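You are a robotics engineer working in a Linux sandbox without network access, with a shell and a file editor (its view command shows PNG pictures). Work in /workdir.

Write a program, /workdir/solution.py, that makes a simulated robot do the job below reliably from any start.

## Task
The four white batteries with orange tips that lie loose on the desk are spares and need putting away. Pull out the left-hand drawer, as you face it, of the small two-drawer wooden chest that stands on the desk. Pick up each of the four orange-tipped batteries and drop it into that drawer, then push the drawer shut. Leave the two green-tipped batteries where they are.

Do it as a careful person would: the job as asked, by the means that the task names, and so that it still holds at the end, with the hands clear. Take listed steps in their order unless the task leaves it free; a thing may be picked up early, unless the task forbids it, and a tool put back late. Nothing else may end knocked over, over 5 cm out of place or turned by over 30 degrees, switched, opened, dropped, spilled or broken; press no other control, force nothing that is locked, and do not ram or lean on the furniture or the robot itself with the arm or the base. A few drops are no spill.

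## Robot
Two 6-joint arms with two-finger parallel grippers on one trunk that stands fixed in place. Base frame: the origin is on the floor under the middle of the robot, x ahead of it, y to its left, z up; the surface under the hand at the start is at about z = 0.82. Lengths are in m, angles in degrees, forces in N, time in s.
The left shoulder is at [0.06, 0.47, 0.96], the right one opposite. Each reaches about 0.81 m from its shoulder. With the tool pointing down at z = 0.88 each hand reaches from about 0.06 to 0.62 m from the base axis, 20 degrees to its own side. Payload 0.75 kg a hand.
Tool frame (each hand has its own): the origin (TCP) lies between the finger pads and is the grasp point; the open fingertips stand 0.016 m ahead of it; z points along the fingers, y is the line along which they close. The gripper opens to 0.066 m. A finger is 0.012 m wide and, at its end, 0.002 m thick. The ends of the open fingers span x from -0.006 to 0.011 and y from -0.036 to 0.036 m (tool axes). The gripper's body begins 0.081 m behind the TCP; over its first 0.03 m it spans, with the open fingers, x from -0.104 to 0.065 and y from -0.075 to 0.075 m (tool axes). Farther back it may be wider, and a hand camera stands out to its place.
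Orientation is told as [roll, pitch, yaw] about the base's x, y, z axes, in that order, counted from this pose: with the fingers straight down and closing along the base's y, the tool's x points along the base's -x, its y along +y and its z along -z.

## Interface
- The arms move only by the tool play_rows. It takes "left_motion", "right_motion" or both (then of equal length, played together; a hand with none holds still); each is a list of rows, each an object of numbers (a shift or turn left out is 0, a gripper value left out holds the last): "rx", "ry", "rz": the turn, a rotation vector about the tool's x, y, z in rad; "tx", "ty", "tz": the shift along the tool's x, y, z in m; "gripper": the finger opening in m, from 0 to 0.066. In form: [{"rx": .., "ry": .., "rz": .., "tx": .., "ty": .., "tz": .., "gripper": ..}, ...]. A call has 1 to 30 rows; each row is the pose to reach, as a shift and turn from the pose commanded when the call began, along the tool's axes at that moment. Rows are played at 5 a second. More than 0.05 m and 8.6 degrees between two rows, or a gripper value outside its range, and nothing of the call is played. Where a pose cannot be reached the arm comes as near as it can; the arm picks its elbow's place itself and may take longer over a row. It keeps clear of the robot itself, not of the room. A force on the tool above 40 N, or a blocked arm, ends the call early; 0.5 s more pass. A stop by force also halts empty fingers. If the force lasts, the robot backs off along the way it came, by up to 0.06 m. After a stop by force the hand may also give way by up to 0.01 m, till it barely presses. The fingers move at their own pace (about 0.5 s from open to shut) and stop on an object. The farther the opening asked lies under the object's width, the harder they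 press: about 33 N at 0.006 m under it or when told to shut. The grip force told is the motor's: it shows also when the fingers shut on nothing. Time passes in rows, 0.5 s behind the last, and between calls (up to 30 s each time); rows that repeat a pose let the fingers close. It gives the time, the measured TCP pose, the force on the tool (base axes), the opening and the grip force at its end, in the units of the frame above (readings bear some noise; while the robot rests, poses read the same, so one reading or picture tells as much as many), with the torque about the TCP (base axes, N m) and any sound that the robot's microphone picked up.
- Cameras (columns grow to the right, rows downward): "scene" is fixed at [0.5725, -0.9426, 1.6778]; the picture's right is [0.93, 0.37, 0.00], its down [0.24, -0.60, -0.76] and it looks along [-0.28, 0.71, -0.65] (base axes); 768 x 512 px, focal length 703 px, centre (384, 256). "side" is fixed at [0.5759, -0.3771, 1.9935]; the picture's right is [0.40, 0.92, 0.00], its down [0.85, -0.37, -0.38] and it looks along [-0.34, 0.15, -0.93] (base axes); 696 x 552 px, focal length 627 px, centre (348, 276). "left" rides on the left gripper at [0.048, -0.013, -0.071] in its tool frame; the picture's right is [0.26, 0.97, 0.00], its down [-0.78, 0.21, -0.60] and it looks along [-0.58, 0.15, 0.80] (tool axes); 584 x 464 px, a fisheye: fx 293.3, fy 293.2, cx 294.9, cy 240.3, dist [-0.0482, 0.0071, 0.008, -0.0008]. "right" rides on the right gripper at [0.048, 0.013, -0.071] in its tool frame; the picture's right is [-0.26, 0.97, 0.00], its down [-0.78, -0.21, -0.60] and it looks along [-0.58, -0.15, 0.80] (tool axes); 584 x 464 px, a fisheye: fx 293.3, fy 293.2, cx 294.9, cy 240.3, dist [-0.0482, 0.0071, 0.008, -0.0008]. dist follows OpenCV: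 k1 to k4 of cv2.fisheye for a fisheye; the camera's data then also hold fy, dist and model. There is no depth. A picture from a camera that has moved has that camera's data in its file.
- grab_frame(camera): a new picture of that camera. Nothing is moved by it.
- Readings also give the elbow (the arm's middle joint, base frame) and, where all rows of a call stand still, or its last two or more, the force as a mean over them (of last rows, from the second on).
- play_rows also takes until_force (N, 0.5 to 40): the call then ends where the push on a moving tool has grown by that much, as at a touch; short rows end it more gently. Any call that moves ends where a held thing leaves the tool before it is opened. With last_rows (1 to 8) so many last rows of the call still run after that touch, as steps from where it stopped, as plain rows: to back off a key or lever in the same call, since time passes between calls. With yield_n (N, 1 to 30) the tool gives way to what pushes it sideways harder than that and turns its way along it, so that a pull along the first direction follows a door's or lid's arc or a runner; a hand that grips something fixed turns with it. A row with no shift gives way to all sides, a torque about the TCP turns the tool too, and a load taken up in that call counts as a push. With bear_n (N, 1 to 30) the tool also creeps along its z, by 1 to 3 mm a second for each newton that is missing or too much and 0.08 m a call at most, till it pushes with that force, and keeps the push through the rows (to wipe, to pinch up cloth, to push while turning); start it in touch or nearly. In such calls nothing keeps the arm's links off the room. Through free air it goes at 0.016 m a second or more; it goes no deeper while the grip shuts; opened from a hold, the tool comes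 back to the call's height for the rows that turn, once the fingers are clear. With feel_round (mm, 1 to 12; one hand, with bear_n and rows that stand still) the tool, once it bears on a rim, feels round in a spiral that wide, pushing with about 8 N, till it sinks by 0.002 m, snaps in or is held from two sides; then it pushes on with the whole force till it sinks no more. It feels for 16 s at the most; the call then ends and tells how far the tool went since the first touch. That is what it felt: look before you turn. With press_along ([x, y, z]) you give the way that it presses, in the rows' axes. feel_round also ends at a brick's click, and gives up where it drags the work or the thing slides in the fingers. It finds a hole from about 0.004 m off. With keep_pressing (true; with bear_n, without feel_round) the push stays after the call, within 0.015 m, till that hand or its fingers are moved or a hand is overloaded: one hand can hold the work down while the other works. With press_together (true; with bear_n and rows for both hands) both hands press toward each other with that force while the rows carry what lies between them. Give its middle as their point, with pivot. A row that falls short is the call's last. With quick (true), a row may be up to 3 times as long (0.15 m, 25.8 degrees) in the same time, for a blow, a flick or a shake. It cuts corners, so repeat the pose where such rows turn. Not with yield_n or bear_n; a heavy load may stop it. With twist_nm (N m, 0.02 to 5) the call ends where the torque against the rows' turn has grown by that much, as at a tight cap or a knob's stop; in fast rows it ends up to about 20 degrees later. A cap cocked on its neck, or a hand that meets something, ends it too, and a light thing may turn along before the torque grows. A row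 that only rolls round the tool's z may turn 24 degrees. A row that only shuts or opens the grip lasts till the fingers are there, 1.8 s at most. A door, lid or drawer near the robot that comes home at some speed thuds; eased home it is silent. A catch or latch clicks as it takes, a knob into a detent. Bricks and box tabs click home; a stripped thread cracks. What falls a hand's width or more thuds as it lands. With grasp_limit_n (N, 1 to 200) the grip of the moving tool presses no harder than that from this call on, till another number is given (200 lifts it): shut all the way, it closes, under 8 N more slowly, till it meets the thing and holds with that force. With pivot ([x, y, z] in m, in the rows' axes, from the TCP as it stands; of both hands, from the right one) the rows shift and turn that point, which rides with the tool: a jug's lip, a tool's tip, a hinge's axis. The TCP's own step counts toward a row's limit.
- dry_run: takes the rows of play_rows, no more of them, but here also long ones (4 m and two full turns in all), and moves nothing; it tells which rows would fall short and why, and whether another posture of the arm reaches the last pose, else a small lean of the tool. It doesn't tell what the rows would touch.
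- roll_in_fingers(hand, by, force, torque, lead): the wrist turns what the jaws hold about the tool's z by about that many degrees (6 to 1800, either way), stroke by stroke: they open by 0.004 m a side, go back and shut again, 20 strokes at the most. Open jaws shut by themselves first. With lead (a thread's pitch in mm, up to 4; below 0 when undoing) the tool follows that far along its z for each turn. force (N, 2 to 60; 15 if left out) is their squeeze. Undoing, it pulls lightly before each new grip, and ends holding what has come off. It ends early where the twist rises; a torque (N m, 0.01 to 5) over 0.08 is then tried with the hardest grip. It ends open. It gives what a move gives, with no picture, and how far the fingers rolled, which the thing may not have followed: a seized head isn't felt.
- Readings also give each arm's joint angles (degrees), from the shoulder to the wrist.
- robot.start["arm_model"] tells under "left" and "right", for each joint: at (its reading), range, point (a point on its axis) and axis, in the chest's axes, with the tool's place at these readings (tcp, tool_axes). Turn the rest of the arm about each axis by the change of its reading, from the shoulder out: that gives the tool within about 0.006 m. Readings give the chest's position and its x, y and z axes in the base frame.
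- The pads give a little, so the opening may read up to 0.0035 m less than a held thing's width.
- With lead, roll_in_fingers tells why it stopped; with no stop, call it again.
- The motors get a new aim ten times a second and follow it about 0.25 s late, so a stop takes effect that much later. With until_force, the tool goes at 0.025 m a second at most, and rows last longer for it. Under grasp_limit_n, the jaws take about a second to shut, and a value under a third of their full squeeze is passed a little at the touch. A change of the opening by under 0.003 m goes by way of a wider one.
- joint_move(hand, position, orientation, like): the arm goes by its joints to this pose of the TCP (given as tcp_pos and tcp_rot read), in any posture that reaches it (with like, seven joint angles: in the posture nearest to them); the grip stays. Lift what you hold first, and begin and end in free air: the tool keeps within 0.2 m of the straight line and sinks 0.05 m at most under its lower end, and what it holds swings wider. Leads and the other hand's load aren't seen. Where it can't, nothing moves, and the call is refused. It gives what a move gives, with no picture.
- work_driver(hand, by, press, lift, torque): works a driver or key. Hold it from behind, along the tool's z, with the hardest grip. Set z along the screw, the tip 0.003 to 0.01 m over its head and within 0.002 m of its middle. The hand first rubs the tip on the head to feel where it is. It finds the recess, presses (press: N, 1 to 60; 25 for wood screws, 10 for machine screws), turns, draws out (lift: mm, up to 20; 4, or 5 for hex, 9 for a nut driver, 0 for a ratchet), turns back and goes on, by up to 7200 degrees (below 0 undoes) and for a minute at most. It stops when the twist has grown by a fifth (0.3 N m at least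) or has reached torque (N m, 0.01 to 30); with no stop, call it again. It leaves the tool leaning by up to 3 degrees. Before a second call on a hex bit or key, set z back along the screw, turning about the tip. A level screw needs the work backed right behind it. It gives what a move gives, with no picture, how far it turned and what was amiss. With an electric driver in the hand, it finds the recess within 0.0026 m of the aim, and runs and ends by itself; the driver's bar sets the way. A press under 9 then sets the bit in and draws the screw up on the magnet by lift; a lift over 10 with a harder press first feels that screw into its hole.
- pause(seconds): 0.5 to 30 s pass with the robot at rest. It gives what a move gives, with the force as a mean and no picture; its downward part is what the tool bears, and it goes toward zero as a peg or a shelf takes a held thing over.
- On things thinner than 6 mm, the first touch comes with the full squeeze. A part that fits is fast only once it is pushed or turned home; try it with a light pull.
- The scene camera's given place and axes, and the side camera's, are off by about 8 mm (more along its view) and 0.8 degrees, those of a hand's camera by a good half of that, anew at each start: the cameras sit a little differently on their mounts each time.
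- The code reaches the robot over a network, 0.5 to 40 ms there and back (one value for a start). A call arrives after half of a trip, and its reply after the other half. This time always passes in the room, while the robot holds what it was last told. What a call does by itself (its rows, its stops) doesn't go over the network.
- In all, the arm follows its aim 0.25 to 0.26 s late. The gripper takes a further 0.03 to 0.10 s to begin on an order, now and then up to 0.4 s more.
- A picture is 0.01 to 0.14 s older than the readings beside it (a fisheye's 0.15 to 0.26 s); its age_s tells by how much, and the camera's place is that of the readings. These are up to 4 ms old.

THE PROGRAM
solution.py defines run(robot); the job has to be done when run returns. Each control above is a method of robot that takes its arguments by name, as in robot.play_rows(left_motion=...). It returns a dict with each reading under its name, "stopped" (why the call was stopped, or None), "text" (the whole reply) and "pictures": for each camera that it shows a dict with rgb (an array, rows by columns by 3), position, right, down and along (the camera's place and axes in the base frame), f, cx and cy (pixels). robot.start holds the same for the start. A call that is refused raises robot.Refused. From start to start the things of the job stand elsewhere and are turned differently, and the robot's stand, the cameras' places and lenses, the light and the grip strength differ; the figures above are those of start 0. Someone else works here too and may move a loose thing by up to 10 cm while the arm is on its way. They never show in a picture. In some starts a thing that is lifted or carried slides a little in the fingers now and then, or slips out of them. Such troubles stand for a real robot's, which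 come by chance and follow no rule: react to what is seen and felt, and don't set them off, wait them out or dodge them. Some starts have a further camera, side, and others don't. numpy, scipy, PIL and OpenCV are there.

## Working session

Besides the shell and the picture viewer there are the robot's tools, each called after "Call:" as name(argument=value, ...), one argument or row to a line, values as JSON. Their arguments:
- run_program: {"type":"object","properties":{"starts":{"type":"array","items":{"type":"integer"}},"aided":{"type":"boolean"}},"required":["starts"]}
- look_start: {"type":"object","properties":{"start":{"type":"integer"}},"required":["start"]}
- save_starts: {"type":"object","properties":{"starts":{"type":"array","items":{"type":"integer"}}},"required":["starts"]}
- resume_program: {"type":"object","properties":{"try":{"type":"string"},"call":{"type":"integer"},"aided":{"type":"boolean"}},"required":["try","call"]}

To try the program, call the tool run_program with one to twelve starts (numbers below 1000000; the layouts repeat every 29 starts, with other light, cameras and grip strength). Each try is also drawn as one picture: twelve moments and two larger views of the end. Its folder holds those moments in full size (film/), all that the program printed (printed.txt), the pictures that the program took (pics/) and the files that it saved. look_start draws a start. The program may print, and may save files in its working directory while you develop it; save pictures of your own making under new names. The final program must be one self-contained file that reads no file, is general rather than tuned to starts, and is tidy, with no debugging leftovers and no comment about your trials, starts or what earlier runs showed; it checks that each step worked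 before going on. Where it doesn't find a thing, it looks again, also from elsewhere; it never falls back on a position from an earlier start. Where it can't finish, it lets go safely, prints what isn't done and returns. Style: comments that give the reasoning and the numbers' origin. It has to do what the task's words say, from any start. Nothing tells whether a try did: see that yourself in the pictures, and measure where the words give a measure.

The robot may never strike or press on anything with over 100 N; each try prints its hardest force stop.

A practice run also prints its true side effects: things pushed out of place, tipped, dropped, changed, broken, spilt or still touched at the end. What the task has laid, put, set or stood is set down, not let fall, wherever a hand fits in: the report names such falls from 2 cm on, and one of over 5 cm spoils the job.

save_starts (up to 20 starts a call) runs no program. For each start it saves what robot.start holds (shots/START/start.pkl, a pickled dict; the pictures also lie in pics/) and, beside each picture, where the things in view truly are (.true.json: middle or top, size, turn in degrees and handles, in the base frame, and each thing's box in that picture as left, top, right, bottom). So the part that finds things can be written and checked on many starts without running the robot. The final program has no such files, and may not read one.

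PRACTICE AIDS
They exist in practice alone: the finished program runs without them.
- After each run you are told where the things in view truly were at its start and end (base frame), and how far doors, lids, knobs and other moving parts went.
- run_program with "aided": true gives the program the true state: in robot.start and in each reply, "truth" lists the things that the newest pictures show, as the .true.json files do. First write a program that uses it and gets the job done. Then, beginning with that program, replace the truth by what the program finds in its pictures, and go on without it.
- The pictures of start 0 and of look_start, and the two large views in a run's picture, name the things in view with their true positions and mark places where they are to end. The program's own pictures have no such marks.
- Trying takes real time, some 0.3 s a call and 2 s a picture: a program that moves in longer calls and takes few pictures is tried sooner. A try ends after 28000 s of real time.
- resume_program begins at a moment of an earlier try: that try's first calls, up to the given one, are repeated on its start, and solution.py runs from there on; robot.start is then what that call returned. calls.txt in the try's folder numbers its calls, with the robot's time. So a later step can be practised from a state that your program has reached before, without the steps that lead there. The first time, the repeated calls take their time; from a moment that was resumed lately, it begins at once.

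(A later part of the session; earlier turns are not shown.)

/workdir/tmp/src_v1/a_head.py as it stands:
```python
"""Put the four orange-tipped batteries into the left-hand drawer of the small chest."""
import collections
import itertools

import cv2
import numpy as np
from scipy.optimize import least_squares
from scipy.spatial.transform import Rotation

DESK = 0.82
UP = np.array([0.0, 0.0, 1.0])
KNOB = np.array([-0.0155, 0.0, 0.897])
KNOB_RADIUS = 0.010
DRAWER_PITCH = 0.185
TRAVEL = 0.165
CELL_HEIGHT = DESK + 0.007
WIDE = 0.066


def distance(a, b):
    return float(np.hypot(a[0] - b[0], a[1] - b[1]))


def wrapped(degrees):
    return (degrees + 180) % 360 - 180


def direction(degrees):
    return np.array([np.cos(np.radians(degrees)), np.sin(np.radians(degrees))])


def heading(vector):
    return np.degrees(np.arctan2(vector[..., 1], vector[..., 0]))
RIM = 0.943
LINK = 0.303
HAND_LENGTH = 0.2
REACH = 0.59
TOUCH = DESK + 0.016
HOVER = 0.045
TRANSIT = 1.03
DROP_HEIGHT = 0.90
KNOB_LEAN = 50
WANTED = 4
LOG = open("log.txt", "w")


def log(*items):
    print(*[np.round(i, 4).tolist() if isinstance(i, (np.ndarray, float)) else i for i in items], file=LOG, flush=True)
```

```bash
cd /workdir && cat mk.sh && ./mk.sh && wc -l src/*.py solution.py && cat src/a_head.py src/b_camera.py src/c_chest.py
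```

```text
#!/bin/sh
cd /workdir; if [ "$1" = final ]; then cat src/*.py > solution.py; else cat src/*.py dbg.py > solution.py; fi; python3 -m py_compile solution.py && python3 -m pyflakes solution.py 2>/dev/null; wc -l solution.py
1162 solution.py
    65 src/a_head.py
   110 src/b_camera.py
   144 src/c_chest.py
    89 src/d_cells.py
   123 src/e_plan.py
   149 src/f_arm.py
   400 src/g_job.py
  1162 solution.py
  2242 total
"""Put the four orange-tipped batteries into the left-hand drawer of the small chest, and shut it.

The arms' readings can be 2 cm and some degrees off, so nothing is gripped on a far camera's word: the knob and each
battery are lined up in the camera of the hand that takes them, where those errors cancel, and depth is found by
touch. The right hand works the drawer and fills it. The left hand lays far batteries where the right can take them.

A battery is (x, y, heading of its cap). A hand's pose is (x, y, z, lean towards x, lean towards y, yaw).
Lengths are in m and angles in degrees.
"""
import collections
import itertools

import cv2
import numpy as np
from scipy.optimize import least_squares
from scipy.spatial.transform import Rotation

WANTED = 4
UP = np.array([0.0, 0.0, 1.0])

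# From the robot's description.
DESK = 0.82
WIDE = 0.066  # the fingers' full opening
TOUCH = DESK + 0.016  # the grasp point's height with the fingertips on the desk
LINK = 0.303  # the upper arm's length, and the forearm's
HAND_LENGTH = 0.2  # from the wrist to the grasp point

# The measures of the things. The chest's own frame starts on the floor under the middle of the shut left drawer's
# front, with x into the chest and y to the left. The batteries are AA cells, 50 mm by 14 mm.
KNOB = np.array([-0.0155, 0.0, 0.897])
KNOB_RADIUS = 0.010
DRAWER_PITCH = 0.185  # from one knob to the other
TRAVEL = 0.165  # how far a drawer comes out
RIM = 0.943  # the top of a drawer's walls; its floor is at 0.856
CHEST_TOP = 0.986
CELL_HEIGHT = DESK + 0.007

# How the hands move.
REACH = 0.575  # shoulder to wrist; with the elbow bent less than these 37 degrees, friction rules the forearm
AMPLE = 0.05  # room that no error of the arm and the cameras together can use up
FAIR = 25  # the merit of a grasp that will do: as good as an upright hand with 25 mm of room
TRANSIT = CHEST_TOP + 0.06  # a height at which the fingertips pass over everything
HOVER = 0.045  # the last look is from this far back: close, yet clear of the thing with the height 2 cm off
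DROP_HEIGHT = 0.90  # the fingertips 3 cm over the drawer's floor, and the gripper's rail 3 cm over its rim
KNOB_LEAN = 50  # at the knob, a lean at which the gripper's body clears both the desk and the chest


def distance(a, b):
    return float(np.hypot(a[0] - b[0], a[1] - b[1]))


def wrapped(degrees):
    return (degrees + 180) % 360 - 180


def direction(degrees):
    return np.array([np.cos(np.radians(degrees)), np.sin(np.radians(degrees))])


def heading(vector):
    return np.degrees(np.arctan2(vector[..., 1], vector[..., 0]))


def turn_z(degrees):
    return Rotation.from_euler("z", degrees, degrees=True).as_matrix()


def tool_axes(roll_pitch_yaw):
    return Rotation.from_euler("xyz", roll_pitch_yaw, degrees=True).as_matrix() @ np.diag([-1.0, 1.0, -1.0])


def finger_points(width, side):
    """Outline of one finger in tool axes: a wedge that widens from its tip to the rail."""
    points = []
    for z in np.linspace(0.016, -0.072, 10):
        half = np.interp(-z, [-0.016, 0.040, 0.072], [0.006, 0.022, 0.022])
        thick = np.interp(-z, [-0.016, 0.035], [0.002, 0.027])
        points += [(x + 0.003, side * (width / 2 + y), z) for x in (-half, half) for y in (0, thick)]
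    return np.array(points)


class View:
    """A picture with its camera's place. Colours are kept as logarithms, so that shade and colour cast only add."""

    def __init__(self, picture):
        self.lens = {key: picture.get(key) for key in ("f", "fy", "cx", "cy", "dist")}
        self.fisheye = picture.get("model") == "fisheye"
        self.place = np.array(picture["position"], float)
        self.axes = np.array([picture["right"], picture["down"], picture["along"]], float).T
        self.rgb = np.asarray(picture["rgb"], np.float32)
        self.valid = np.ones(self.rgb.shape[:2], np.uint8)
        if self.fisheye:
            rows, columns = np.indices(self.valid.shape)
            self.valid[np.hypot(columns - self.lens["cx"], rows - self.lens["cy"]) > 300] = 0

    def hide(self, points):
        outline = cv2.convexHull(np.clip(self.pixels(points), -2000, 2000).astype(np.int32))
        cv2.fillConvexPoly(self.valid, outline, 0)

    def logs(self, blur, wipe=0):
        rgb = cv2.morphologyEx(self.rgb, cv2.MORPH_CLOSE, np.ones((2 * wipe + 1,) * 2, np.uint8))
        return np.log(cv2.GaussianBlur(rgb, (0, 0), blur) + 4)

    def lens_map(self, q):
        """Pixels of points given in the camera's own axes."""
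        lens = self.lens
        if self.fisheye:
            r = np.hypot(q[..., 0], q[..., 1]) + 1e-12
            angle = np.arctan2(r, q[..., 2])
            scale = angle * np.polyval([*lens["dist"][::-1], 1], angle**2) / r
        else:
            scale = 1 / np.maximum(q[..., 2], 1e-3)
        return q[..., :2] * scale[..., None] * [lens["f"], lens["fy"] or lens["f"]] + [lens["cx"] - 0.5, lens["cy"] - 0.5]

    def pixels(self, points):
        return self.lens_map((np.asarray(points) - self.place) @ self.axes)

    def ray(self, pixel):
        """Unit direction, in the base frame, in which a pixel looks."""
        lens = self.lens
        q = (np.asarray(pixel) + 0.5 - [lens["cx"], lens["cy"]]) / [lens["f"], lens["fy"] or lens["f"]]
        r = np.hypot(*q) + 1e-12
        angle = r if self.fisheye else np.arctan(r)
        for _ in range(8 if self.fisheye else 0):
            angle = r / np.polyval([*lens["dist"][::-1], 1], angle**2)
        return self.axes @ np.r_[q / r * np.sin(angle), np.cos(angle)]


def sample(image, pixels):
    """Image values at fractional pixels (any array of column, row pairs); 0 outside the image."""
    grid = np.asarray(pixels, np.float32)
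    flat = grid.reshape(-1, grid.shape[-2], 2)
    values = cv2.remap(image, flat[..., 0], flat[..., 1], cv2.INTER_LINEAR)
    return values.reshape(grid.shape[:-1] + image.shape[2:])


def edge_strength(view):
    logs = view.logs(1.2)
    slope = np.hypot(cv2.Sobel(logs, -1, 1, 0), cv2.Sobel(logs, -1, 0, 1))
    return np.tanh(np.linalg.norm(slope, axis=2))


def mount_error(view, edges, tcp, axes):
    """How far a hand camera sits from its stated place (tool axes), from where it sees the wide-open fingers."""
    corners = np.array([[0.0165, 0.049, -0.020], [0.009, 0.0325, 0.016], [-0.0017, 0.033, 0.016], [-0.013, 0.033, -0.040]])
    outline = np.vstack([np.linspace(a, b, n) for a, b, n in zip(corners, corners[1:], (12, 5, 14))])
    outline = np.vstack([outline, outline * [1, -1, 1]])
    error = np.zeros(3)
    for step in (0.0015, 0.0003):
        trials = error + step * np.array(list(itertools.product(range(-9, 10), repeat=3)))
        error = trials[sample(edges, view.pixels(tcp + (outline - trials[:, None]) @ axes.T)).mean(axis=1).argmax()]
    return error


class Plan:
    """A view redrawn from straight above, true for things at one height. Columns run along x and rows along y."""

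    STEP = 0.002

    def __init__(self, view, middle, radius, height):
        steps = np.arange(-radius, radius, self.STEP)
        self.corner = np.asarray(middle[:2]) - radius
        x, y = np.meshgrid(middle[0] + steps, middle[1] + steps)
        self.points = np.stack([x, y, np.full_like(x, height)], axis=-1)
        pixels = view.pixels(self.points)
        rays = self.points - view.place
        # Beyond 70 degrees from the vertical, a small tilt of the camera misplaces things too much.
        steep = -rays[..., 2] > 0.34 * np.linalg.norm(rays, axis=2)
        self.valid = (sample(view.valid, pixels) * steep).astype(np.uint8)
        pixels_per_step = self.STEP * view.lens["f"] / np.linalg.norm(np.r_[middle[:2], height] - view.place)
        # Dark lines finer than a step are wiped out first, so that print doesn't make white look grey.
        self.logs = sample(view.logs(max(0.5, 0.4 * pixels_per_step), wipe=int(pixels_per_step / 2 + 0.25)), pixels)

    def at(self, image, xy):
        return sample(image, (xy - self.corner) / self.STEP)


def brass_spots(view):
    """Round spots that are yellower than all round them, strongest first, as (pixel, radius in pixels)."""
    yellow = yellowness(view.logs(1.2))
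    radii = (5, 7, 10, 14, 19, 26)
    scores = []
    for radius in radii:
        ring = np.zeros((4 * radius + 1,) * 2, np.uint8)
        cv2.circle(ring, (2 * radius,) * 2, int(1.9 * radius), 1)
        around = cv2.dilate(cv2.GaussianBlur(yellow, (0, 0), 0.3 * radius), ring)
        scores.append(cv2.GaussianBlur(yellow, (0, 0), 0.5 * radius) - around)
    best, size = np.max(scores, axis=0) * view.valid, np.argmax(scores, axis=0)
    spots = []
    while best.max() > 0.1 and len(spots) < 10:
        row, column = np.unravel_index(best.argmax(), best.shape)
        radius = radii[size[row, column]]
        window = cv2.circle(np.zeros_like(view.valid), (int(column), int(row)), int(1.9 * radius), 1, -1) > 0
        level = yellow[row, column] - 0.6 * (yellow[row, column] - np.percentile(yellow[window], 25))
        _, labels = cv2.connectedComponents((window & (yellow > level)).astype(np.uint8))
        rows, columns = np.nonzero(labels == labels[row, column])
        spots.append((np.array([columns.mean(), rows.mean()]), np.sqrt(len(rows) / np.pi)))
        best[window] = 0
    return spots


def gap_pieces():
    """Middles and cross directions of 2 cm pieces of the dark gaps round the two drawer fronts."""
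    pieces = []
    for y in (0, -DRAWER_PITCH):
        pieces += [([0, y + s, z], [0, 1, 0]) for s in (-0.085, 0.085) for z in np.linspace(0.848, 0.946, 5)]
        pieces += [([0, y + s, z], [0, 0, 1]) for s in np.linspace(-0.07, 0.07, 6) for z in (0.8335, 0.960)]
    middles, across = np.array(pieces, float).transpose(1, 0, 2)
    return middles - KNOB, across


def fit_front(view, knob, axes, spots):
    """Refine the left knob's place and the chest's axes, as this camera sees them, on the knobs and the gaps.

    Also gives the share of the visible gap pieces that lie where the fit has them.
    """
    middles, across = gap_pieces()
    along = np.cross(across, [1, 0, 0])
    light = view.logs(0.8).mean(axis=2)
    spot_rays = np.array([view.ray(pixel) for pixel, _ in spots])
    knobs = np.array([[0, 0, 0], [0, -DRAWER_PITCH, 0]])

    def on_plane(rays, depth, knob, axes):
        eye, rays = (view.place - knob) @ axes, rays @ axes
        return eye + rays * ((depth - eye[0]) / np.maximum(rays[:, 0], 1e-3))[:, None]

    for search in (10, 6, 3, 3):
        steps = np.arange(-search - 4, search + 5)
        grid = (middles[:, None, None] + 0.001 * steps[:, None, None] * across[:, None, None]
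                + np.linspace(-0.01, 0.01, 11)[:, None] * along[:, None, None])
        pixels = view.pixels(knob + grid @ axes.T)
        seen = sample(view.valid, pixels).min(axis=(1, 2)) > 0
        profile = sample(light, pixels).mean(axis=2)
        depth = np.minimum(profile[:, :-8], profile[:, 8:]) - profile[:, 4:-4]
        shift = 0.001 * (depth.argmax(axis=1) - search)
        found = seen & (depth.max(axis=1) > 0.06)
        gap_rays = (knob + (middles + shift[:, None] * across) @ axes.T - view.place)[found]
        apart = np.linalg.norm(on_plane(spot_rays, 0, knob, axes) - knobs[:, None], axis=2)
        matched = apart.min(axis=1) < 0.025
        knob_rays = spot_rays[apart.argmin(axis=1)[matched]]

        def misfit(change):
            new = knob + change[:3], Rotation.from_rotvec(change[3:]).as_matrix() @ axes
            gaps = ((on_plane(gap_rays, -KNOB[0], *new) - middles[found]) * across[found]).sum(axis=1)
            heads = (on_plane(knob_rays, 0, *new) - knobs[matched])[:, 1:].ravel()
            return np.r_[gaps / 0.001, heads / 0.001, new[1][:2, 2] / 0.07, change / 0.2]

        change = least_squares(misfit, np.zeros(6), loss="soft_l1", x_scale=0.01).x
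        knob, axes = knob + change[:3], Rotation.from_rotvec(change[3:]).as_matrix() @ axes
    share = (found & (abs(shift) < 0.0021)).sum() / max(seen.sum(), 12) if matched[0] else 0
    return knob, axes, share


def chest_in(view):
    """The left knob and the chest's heading, from a view that shows both knobs; None if no pair of spots fits."""
    spots = brass_spots(view)
    fits = []
    for (left, left_size), (right, right_size) in itertools.permutations(spots, 2):
        rays = np.array([view.ray(left), view.ray(right)])
        if rays[:, 2].max() > -0.05:
            continue
        # The knobs are equally high and a known way apart, which tells how far off each of them is.
        rays /= -rays[:, 2:]
        rays *= DRAWER_PITCH / np.linalg.norm(rays[0] - rays[1])
        side = (rays[0] - rays[1]) / DRAWER_PITCH
        axes = np.array([np.cross(side, UP), side, UP]).T
        ranges = np.linalg.norm(rays, axis=1)
        sizes = np.array([left_size, right_size]) * ranges / view.lens["f"] / KNOB_RADIUS
        # Their height has to come out right, within the arm's 2 cm and 7 degrees of the camera's tilt.
        level = abs(view.place[2] + rays[0, 2] - KNOB[2]) < 0.02 + 0.12 * ranges[0]
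        if level and rays[0] @ axes[:, 0] > 0.03 and sizes.min() > 0.55 and sizes.max() < 1.6:
            fits.append(fit_front(view, view.place + rays[0], axes, spots))
    knob, axes, share = max(fits, key=lambda fit: fit[2], default=(None, None, 0))
    return (knob, heading(axes[:, 0])) if share > 0.75 else None


def knob_in(view, places, yaw):
    """The left knob as a view shows it, within 5 cm of the first of the places that has one; else None."""
    spots = brass_spots(view)
    for expected in places:
        reach = np.linalg.norm(expected - view.place)
        seen = [view.place + reach * view.ray(pixel) for pixel, size in spots
                if 0.6 < size * reach / view.lens["f"] / KNOB_RADIUS < 1.5]
        knob = min(seen, key=lambda place: np.linalg.norm(place - expected), default=None)
        if knob is not None and np.linalg.norm(knob - expected) < 0.05:
            # The gaps round a shut drawer also tell how far off it is. With an open one they don't fit.
            fitted, _, share = fit_front(view, knob, turn_z(yaw), spots)
            return fitted if share > 0.8 else knob
    return None


def rim_in(view, chest):
    """Where a view from above shows the open drawer, as a shift (x, y, z) from where it is thought to be, or None.

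    Its box is of pale wood: yellower than the desk to either side, and yellower and lighter than its dark front.
    """
    lengthwise, crosswise = np.linspace(0.035 - chest.out, -0.02, 14), np.linspace(-0.05, 0.05, 14)
    middle = np.array([-chest.out / 2, 0])
    edges = np.array([[(x, 0.0665) for x in lengthwise], [(x, -0.0665) for x in lengthwise],
                      [(0.015 - chest.out, y) for y in crosswise]]) - middle
    inward = np.array([(0, -1), (0, 1), (1, 0)])[:, None] * np.array([0.002, 0.005])[:, None, None, None]
    shifts = 0.002 * np.array(list(itertools.product(range(-18, 19), repeat=2)))
    best = (0.06, None)
    for rise in np.arange(-0.028, 0.021, 0.004):
        plan = Plan(view, chest.point(*middle), 0.16, RIM + rise)
        wood = plan.logs[..., 0] - 0.75 * plan.logs[..., 2]
        # Cut off below the desk's own level, so that the desk's edge against the dark counts for little.
        inside = np.median(plan.at(wood, chest.point(*middle)[:2] + shifts))
        wood = np.clip(wood, inside - 0.4, inside + 0.1)
        for yaw in range(-9, 10, 3):
            points = np.array([edges + inward, edges - inward]) @ turn_z(chest.yaw + yaw)[:2, :2].T
            xy = points + chest.point(*middle)[:2] + shifts[:, None, None, None, None]
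            values, seen = plan.at(wood, xy), plan.at(plan.valid, xy).min(axis=(1, 2))
            steps = (values[:, 0] - values[:, 1]).mean(axis=1) * seen
            steps = steps.sum(axis=2) / np.maximum(seen.sum(axis=2), 4)
            score = np.where(steps.min(axis=1) > 0.04, steps.mean(axis=1), 0)
            if score.max() > best[0]:
                best = (score.max(), np.r_[shifts[score.argmax()], rise])
    return best[1]
```

```bash
cd /workdir && cat src/d_cells.py src/e_plan.py src/f_arm.py
```

```text
def patch(along, across):
    return np.array(list(itertools.product(np.linspace(*along, 4), np.linspace(*across, 4)))) / 1000


# Patches on and round a battery, in mm from its middle, cap first: five stations along it, the desk to either side
# of each (16 mm out, since a slanted view widens the 14 mm body to over 20 mm), and the desk beyond both ends.
STATIONS = ((15, 23), (4, 10), (-5, 2), (-14, -7), (-23, -16))
PATCHES = np.array([patch(along, across) for across in ((-5, 5), (14, 18), (-18, -14)) for along in STATIONS]
                   + [patch(along, (-5, 5)) for along in ((33, 37), (-37, -33))])


def orangeness(logs):
    return np.minimum(logs[..., 0] - logs[..., 1], logs[..., 1] - logs[..., 2])


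def yellowness(logs):
    return (logs[..., 0] + logs[..., 1]) / 2 - logs[..., 2]


def orange_spots(plan):
    """Places of cap-sized orange spots, strongest first."""
    if not plan.valid.any():
        return []
    orange = cv2.GaussianBlur(orangeness(plan.logs - np.median(plan.logs[plan.valid > 0], axis=0)), (0, 0), 1.5)
    spots = cv2.morphologyEx(orange, cv2.MORPH_TOPHAT, np.ones((15, 15), np.uint8)) * plan.valid
    peaks = (spots > 0.1) & (spots == cv2.dilate(spots, np.ones((7, 7), np.uint8)))
    return plan.points[peaks][np.argsort(-spots[peaks]), :2]


def best_match(plan, poses):
    """Of the poses, the one most like a battery; whether it may be an orange-tipped one; and whether it surely is.

    All tests compare patches with the white body, so they hold in shade and under a colour cast. A cap is about 0.4
    more orange than the body and as bright in red; the body is about 0.9 paler than the desk. The limits are half
    of that or less.
    """
    cos, sin = np.cos(np.radians(poses[:, 2:])), np.sin(np.radians(poses[:, 2:]))
    u, v = PATCHES.reshape(-1, 2).T
    xy = poses[:, None, :2] + np.stack([cos * u - sin * v, sin * u + cos * v], axis=-1)
    colours = plan.at(plan.logs, xy).reshape(len(poses), len(PATCHES), -1, 3).mean(axis=2)
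    colours -= colours[:, 1:5].mean(axis=1, keepdims=True)
    # White stands out from wood most in the blue channel. Each side counts up to 1.1 only, or bare desk beside
    # something black would do better than a battery.
    paler = sum(np.minimum(colours[:, 1:5, 2] - colours[:, first:first + 4, 2], 1.1) for first in (6, 11)) / 2
    pick = (paler.mean(axis=1) + paler.min(axis=1) / 2 + orangeness(colours[:, 0])).argmax()
    paler, cap, body, around = paler[pick], colours[pick, 0], colours[pick, 1:5], colours[pick, 5:]
    in_view = plan.at(plan.valid, xy)[pick, :len(STATIONS) * PATCHES.shape[1]].mean() > 0.9
    capped = orangeness(cap) > max(0.22, orangeness(around[[0, 5, 10]]).max() + 0.14) and cap[0] > -0.4
    likely = in_view and capped and paler.mean() > 0.25
    # Orange and white are also printed on labels. There the white runs on, or is patchy, or has no wood round it.
    slim = paler.min() > 0.25 and max(around[:5, 2].mean(), around[5:10, 2].mean(), around[11, 2]) < -0.25
    even = np.ptp(body[:, 2]) + min(np.ptp(around[:5, 2]), np.ptp(around[5:10, 2])) < 0.65
    shade = around[:, :2].mean(axis=1)
    wood = (yellowness(around) > 0.06) & (yellowness(around) < 0.55) & (shade < -0.25) & (shade > -1.3)
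    return poses[pick], likely, likely and cap[0] < 0.4 and slim and even and wood.sum() >= 6


def cells_in(view, middle, radius, strict=True):
    """The orange-tipped batteries that lie on the desk round a place."""
    plan = Plan(view, middle, radius, CELL_HEIGHT)
    headings = np.arange(0, 360, 6)
    to_middle = -0.019 * direction(headings).T
    nudges = np.array(list(itertools.product(range(-3, 4), repeat=3))) * [0.0012, 0.0012, 2]
    cells = []
    for cap in orange_spots(plan)[:60]:
        rough = best_match(plan, np.c_[cap + to_middle, headings])[0]
        cell, likely, sure = best_match(plan, rough + nudges)
        if (sure if strict else likely) and all(distance(cell, other) > 0.012 for other in cells):
            cells.append(cell)
    return cells


def bare_margin(view, middle, leaving):
    """A plan of the desk round a place, and for each of its points the distance to whatever isn't bare wood.

    The batteries listed as leaving count as gone already.
    """
    plan = Plan(view, middle, 0.3, DESK)
    logs = cv2.GaussianBlur(plan.logs, (0, 0), 1)
    near = (plan.valid > 0) & (np.linalg.norm(plan.points[..., :2] - middle[:2], axis=2) < 0.15)
    logs -= np.median(logs[near], axis=0)
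    # Shade makes the wood darker and a little yellower; grey, white, black and coloured things fall outside that.
    yellow, light = yellowness(logs), logs.mean(axis=2)
    bare = (yellow > -0.12) & (yellow < 0.35) & (light > -1.1) & (light < 0.5)
    for cell, along in itertools.product(leaving, (-0.02, -0.01, 0, 0.01, 0.02)):
        bare |= np.linalg.norm(plan.points[..., :2] - cell[:2] - along * direction(cell[2]), axis=2) < 0.022
    return plan, Plan.STEP * cv2.distanceTransform(bare * plan.valid, cv2.DIST_L2, 5)


def axes_of(poses):
    """Tool axes for poses: the hand is yawed about the vertical, then leaned."""
    poses = np.atleast_2d(poses)
    lean = Rotation.from_rotvec(np.c_[poses[:, 4], -poses[:, 3], np.zeros(len(poses))], degrees=True)
    return (lean * Rotation.from_euler("z", poses[:, 5:], degrees=True)).as_matrix() @ np.diag([-1.0, 1.0, -1.0])


def pose_of(tcp, axes):
    z = axes[:, 2]
    lean = direction(heading(z)) * np.degrees(np.arccos(np.clip(-z[2], -1, 1)))
    closing = axes_of(np.r_[tcp, lean, 0])[0].T @ axes[:, 1]
    return np.r_[tcp, lean, np.degrees(np.arctan2(closing[0], closing[1]))]


def backed(poses, length):
    """Poses drawn back along the fingers."""
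    poses = np.array(poses, float)
    poses[..., :3] -= length * axes_of(poses)[:, :, 2].reshape(poses[..., :3].shape)
    return poses


def at_height(pose, z):
    return np.r_[pose[:2], z, pose[3:]]


def box_edges(low, high):
    grid = np.array(list(itertools.product(*(np.linspace(a, b, int((b - a) / 0.02) + 2) for a, b in zip(low, high)))))
    return grid[(np.isclose(grid, low) | np.isclose(grid, high)).sum(axis=1) >= 2]


# The gripper's body in tool axes: the rail, the bracket behind it, the camera and the wrist.
BODY = np.vstack([box_edges((-0.02, -0.075, -0.097), (0.02, 0.075, -0.072)),
                  box_edges((-0.112, -0.023, -0.133), (-0.02, 0.023, -0.091)),
                  box_edges((0.02, -0.026, -0.093), (0.065, 0.026, -0.070)),
                  box_edges((-0.035, -0.03, -0.22), (0.03, 0.03, -0.097))])


def hand_points(poses, width):
    """Points of the gripper's body, then of its fingers, in the base frame, for each pose."""
    hand = np.vstack([BODY, finger_points(width, 1), finger_points(width, -1)])
    return poses[:, None, :3] + hand @ axes_of(poses).transpose(0, 2, 1)


class Chest:
    """Where the chest stands (its left knob when shut, and its heading) and how far that drawer is out."""

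    def __init__(self, knob, yaw, out=0.0):
        self.origin = np.r_[knob[:2] - KNOB[0] * direction(yaw), 0]
        self.yaw, self.out = yaw, out

    def point(self, x, y, z=0.0):
        return self.origin + turn_z(self.yaw) @ [x, y, z]

    def room(self, points, out):
        """Distance of points from the carcass, the two knobs, and the front and box of a drawer so far out."""
        boxes = np.array([((0, -0.288, DESK), (0.46, 0.103, CHEST_TOP)),
                          ((-0.02, -0.195, 0.887), (0, -0.175, 0.907)),
                          ((-out - 0.02, -0.01, 0.887), (-out, 0.01, 0.907)),
                          ((-out, -0.084, DESK), (0.015 - out, 0.084, 0.959)),
                          ((-out, -0.0665, DESK), (0, 0.0665, RIM))])
        local = (points - self.origin) @ turn_z(self.yaw)
        return np.min([np.linalg.norm(local - np.clip(local, low, high), axis=-1) for low, high in boxes], axis=0)

    def hides(self, cell, eye):
        """Whether the line of sight to a place on the desk ends on the chest or in its drawer instead."""
        place = np.r_[cell[:2], CELL_HEIGHT]
        shares = (np.array([0.863, CHEST_TOP - 0.02]) - CELL_HEIGHT) / (eye[2] - CELL_HEIGHT)
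        return self.room(place + np.outer(shares, eye - place), self.out).min() == 0


def twist(forearm, axes):
    """The last joint's angle: from the wrist's hinge to the line along which the fingers close."""
    hinge = np.cross(forearm, axes[:, :, 2])
    return np.degrees(np.arctan2((hinge * axes[:, :, 0]).sum(axis=1), (hinge * axes[:, :, 1]).sum(axis=1)))


def posture(shoulder, poses):
    """For each pose: whether the arm reaches it well inside its joints' ranges, and points along its forearm."""
    axes = axes_of(poses)
    wrist = poses[:, :3] - HAND_LENGTH * axes[:, :, 2] - shoulder
    span, level = np.linalg.norm(wrist, axis=1), np.linalg.norm(wrist[:, :2], axis=1)
    rise = np.arctan2(wrist[:, 2], level) + np.arccos(np.minimum(span / (2 * LINK), 1))
    elbow = LINK * np.c_[wrist[:, :2] / level[:, None] * np.cos(rise)[:, None], np.sin(rise)]
    bend = np.degrees(np.arccos(np.clip(((wrist - elbow) * axes[:, :, 2]).sum(axis=1) / LINK, -1, 1)))
    fine = (span < REACH) & (bend > 20) & (bend < 115) & (abs(twist(wrist - elbow, axes)) < 165)
    return fine, shoulder + elbow[:, None] + (wrist - elbow)[:, None] * np.linspace(0, 1, 7)[:, None]


Grasp = collections.namedtuple("Grasp", "pose slide skew tilt room merit")


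def plan_grasp(shoulder, cell, chest, out, thorough=True, best_tilt=0, shunned=()):
    """The best way to grip (or lay down) a battery with the drawer so far out; None if it is out of reach.

    A tilt along the battery keeps both fingertips on the desk, so it may go far. A lean across it lifts one of them,
    which at 18 degrees only just gets down to the battery's widest part. In a tight corner the grip may also sit
    1 cm off the middle (slide) and a little askew. Poses like the shunned ones are taken only for want of others.
    """
    spread = (-1, 0, 1) if thorough else (0,)
    choices = itertools.product((0, 180), spread, spread, range(-36, 37, 6), range(-18, 19, 6))
    flip, slide, skew, tilt, side = (np.array(list(choices)) * [1, 0.01, 14, 1, 1]).T
    poses = np.c_[cell[:2] + np.outer(slide, direction(cell[2])), np.full(len(flip), TOUCH),
                  (tilt * direction(cell[2] + flip) + side * direction(cell[2] + flip + 90)).T, cell[2] + flip + skew]
    stages = (poses, backed(poses, HOVER))
    postures = [posture(shoulder, stage) for stage in stages]
    fine = postures[0][0] & postures[1][0]
    if not fine.any():
        return None
    room = np.where(fine, AMPLE, -1.0)
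    for stage, (_, forearm) in zip(stages, postures):
        points = hand_points(stage[fine], 0.05)
        # Height over flat things on the desk counts double, as the fingertips on the desk fix it well.
        over_desk = 2 * (points[:, :len(BODY), 2].min(axis=1) - DESK - 0.014)
        room[fine] = np.min([room[fine], over_desk, chest.room(points, out).min(axis=1),
                             chest.room(forearm[fine], out).min(axis=1) - 0.04], axis=0)
    # One point of merit for each millimetre of room, so a plain grip in the open has 50; oddities cost 5 to 20 each.
    merit = 1000 * room - ((tilt - best_tilt)**2 + 6 * side**2 + 4 * skew**2) / 100 - 500 * abs(slide)
    for other in shunned:
        merit -= 12 * (distance(cell, other) < 0.05) * (abs(wrapped(poses[:, 5] - other[5])) < 45)
    pick = merit.argmax()
    return Grasp(poses[pick], slide[pick], skew[pick], tilt[pick], room[pick], merit[pick])


class Trouble(Exception):
    """A step didn't work; the message says which."""


class Arm:
    """One arm: its readings, its moves and its camera."""

    def __init__(self, job, name):
        self.job, self.name = job, name
        start = job.robot.start
        self.shoulder = np.add(start["arm_model"][name]["point"][1], start["chest position"])
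        self.edges, self.mount = [], np.zeros(3)
        self.view_of(start["pictures"][name])

    @property
    def width(self):
        return self.job.reading[self.name + "_width"]

    @property
    def pose(self):
        reading = self.job.reading
        return pose_of(reading[self.name + "_tcp_pos"], tool_axes(reading[self.name + "_tcp_rot"]))

    def holds_cell(self):
        """A 14 mm battery reads up to 3.5 mm less between the soft pads, and more while it sits askew."""
        return 0.009 < self.width < 0.021

    def offset(self, pose):
        """The way from the grasp point to a pose, in tool axes."""
        return (pose - self.pose)[:3] @ axes_of(pose)[0]

    def view_of(self, picture):
        tcp, axes = self.pose[:3], axes_of(self.pose)[0]
        view = View(picture)
        # The fingers' edges stay put from picture to picture while the background's wander, so a few are averaged.
        if self.width > WIDE - 0.001 and len(self.edges) < 3:
            self.edges.append(edge_strength(view))
            self.mount = mount_error(view, np.mean(self.edges, axis=0), tcp, axes)
        view.place += axes @ self.mount
        for side in (-1, 1):
            view.hide(tcp + finger_points(self.width, side) @ axes.T)
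        return view

    def look(self):
        return self.view_of(self.job.robot.grab_frame(camera=self.name)["pictures"][self.name])

    def reachable(self, poses):
        """The poses, with the hand leaned outward as far as it takes to bring the wrist within reach."""
        poses = np.array(poses, float)
        outward = direction(heading(poses[:, :2] - self.shoulder[:2])).T
        for _ in range(140):
            far = np.linalg.norm(backed(poses, HAND_LENGTH)[:, :3] - self.shoulder, axis=1) > REACH + 0.008
            if not far.any():
                break
            poses[far, 3:5] += 0.5 * outward[far]
        return poses

    def unwound(self, pose):
        """The same pose, its yaw counted so that a straight way to it doesn't cross the last joint's stop."""
        reached = self.reachable([pose])
        forearm = np.diff(posture(self.shoulder, reached)[1][:, :2], axis=1)[:, 0]
        middle = heading(forearm)[0] - twist(forearm, axes_of(reached))[0]
        return np.r_[pose[:5], middle + wrapped(pose[5] - middle)]

    def way_to(self, target):
        way = np.linspace(self.unwound(self.pose), self.unwound(target), 60)
        return np.vstack([way[:1], self.reachable(way[1:])])

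    def go(self, target=None, grip=None, step=0.04, hold=0, **options):
        """Move straight to a pose, then stand still for some rows. Returns why the robot stopped early, or None.

        The rows are reckoned from the measured pose, so each move also makes up for what the last one fell short.
        """
        way = np.array([self.pose] * 2) if target is None else self.way_to(target)
        # Rows are spaced evenly along the way, inside the limits of 0.05 m and 8.6 degrees a row.
        change = np.diff(way, axis=0)
        cost = np.maximum(np.linalg.norm(change[:, :3], axis=1) / step, np.linalg.norm(change[:, 3:], axis=1) / 7.5)
        cost = np.r_[0, np.cumsum(cost + 1e-6)]
        marks = np.r_[np.linspace(0, cost[-1], int(cost[-1]) + 2), [cost[-1]] * hold]
        path = np.array([np.interp(marks, cost, column) for column in way.T]).T
        for first in range(0, len(path) - 1, 30):
            base, axes = path[first], axes_of(path[first])[0]
            rows = []
            for pose in path[first + 1:first + 31]:
                shift, turn = (pose - base)[:3] @ axes, Rotation.from_matrix(axes.T @ axes_of(pose)[0]).as_rotvec()
                row = dict(zip(("tx", "ty", "tz", "rx", "ry", "rz"), np.r_[shift, turn].tolist()))
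                rows.append(row if grip is None else dict(row, gripper=float(grip)))
            self.job.reading = self.job.robot.play_rows(**{self.name + "_motion": rows}, **options)
            if self.job.reading["stopped"]:
                return self.job.reading["stopped"]
        return None

    def move(self, target=None, **options):
        """A move that nothing should stop."""
        stopped = self.go(target, **options)
        if stopped:
            raise Trouble(stopped.split(";")[0])

    def travel(self, target, grip=None):
        """To a pose: straight where there is ample room, else up to where the hand clears the chest, and down."""
        chest = self.job.chest
        room = chest.room(hand_points(self.way_to(target), grip or self.width), chest.out) if chest else np.ones(1)
        if room.min() < AMPLE:
            if self.pose[2] < TRANSIT - 0.02:
                self.move(at_height(self.pose, TRANSIT))
            if target[2] < TRANSIT - 0.02:
                self.move(at_height(target, TRANSIT), grip=grip)
                if room[-1].min() < AMPLE:
                    # By feel. The first 3 cm turn the joints' friction round, which would pass for a touch.
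                    self.move(at_height(target, TRANSIT - 0.03))
                    self.move(target, until_force=22)
        self.move(target, grip=grip, hold=1)

    def park(self):
        """High up in front of its own shoulder, out of the other arm's way and out of the cameras' view."""
        rest = np.array([0.28, self.shoulder[1], 1.12, 0, 0, 0])
        if np.linalg.norm((rest - self.pose)[:3]) > 0.05:
            self.travel(rest, grip=WIDE)

    def land(self, pose):
        """From a hover, let the hand creep along its fingers until it rests on what lies at the pose.

        Creeping goes by the force beyond the joints' friction, which a plain stop on force would take for a touch.
        At 6 N it makes about 1 cm a second, so a second in which the hand gets nowhere means that it has landed.
        """
        # A first short move takes up the joints' play, and the next one mends what that cost sideways.
        self.move(backed(pose, 0.033), step=0.01)
        self.move(backed(pose, 0.022), step=0.005, hold=12, bear_n=6)
        for _ in range(4):
            before = self.pose
            self.move(hold=4, bear_n=6)
            if self.offset(before)[2] > -0.002:
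                # Fingers that move while pressed down jam. Easing off by 7 mm, at the arm's 2.5 N a millimetre,
                # takes the push away, and friction keeps the tips where they are.
                self.move(backed(self.pose, 0.007))
                return
        raise Trouble(f"the {self.name} hand found nothing to rest on")

    def set_fingers(self, opening):
        self.move(grip=opening, hold=2)

    def back_off(self):
        """Draw back along the fingers; twice if need be, as a reversal can lose 3 cm in the joints' play."""
        clear = backed(self.pose, HOVER + 0.015)
        self.move(clear, step=0.02)
        if self.offset(clear)[2] < -0.02:
            self.move(clear, step=0.02)
```

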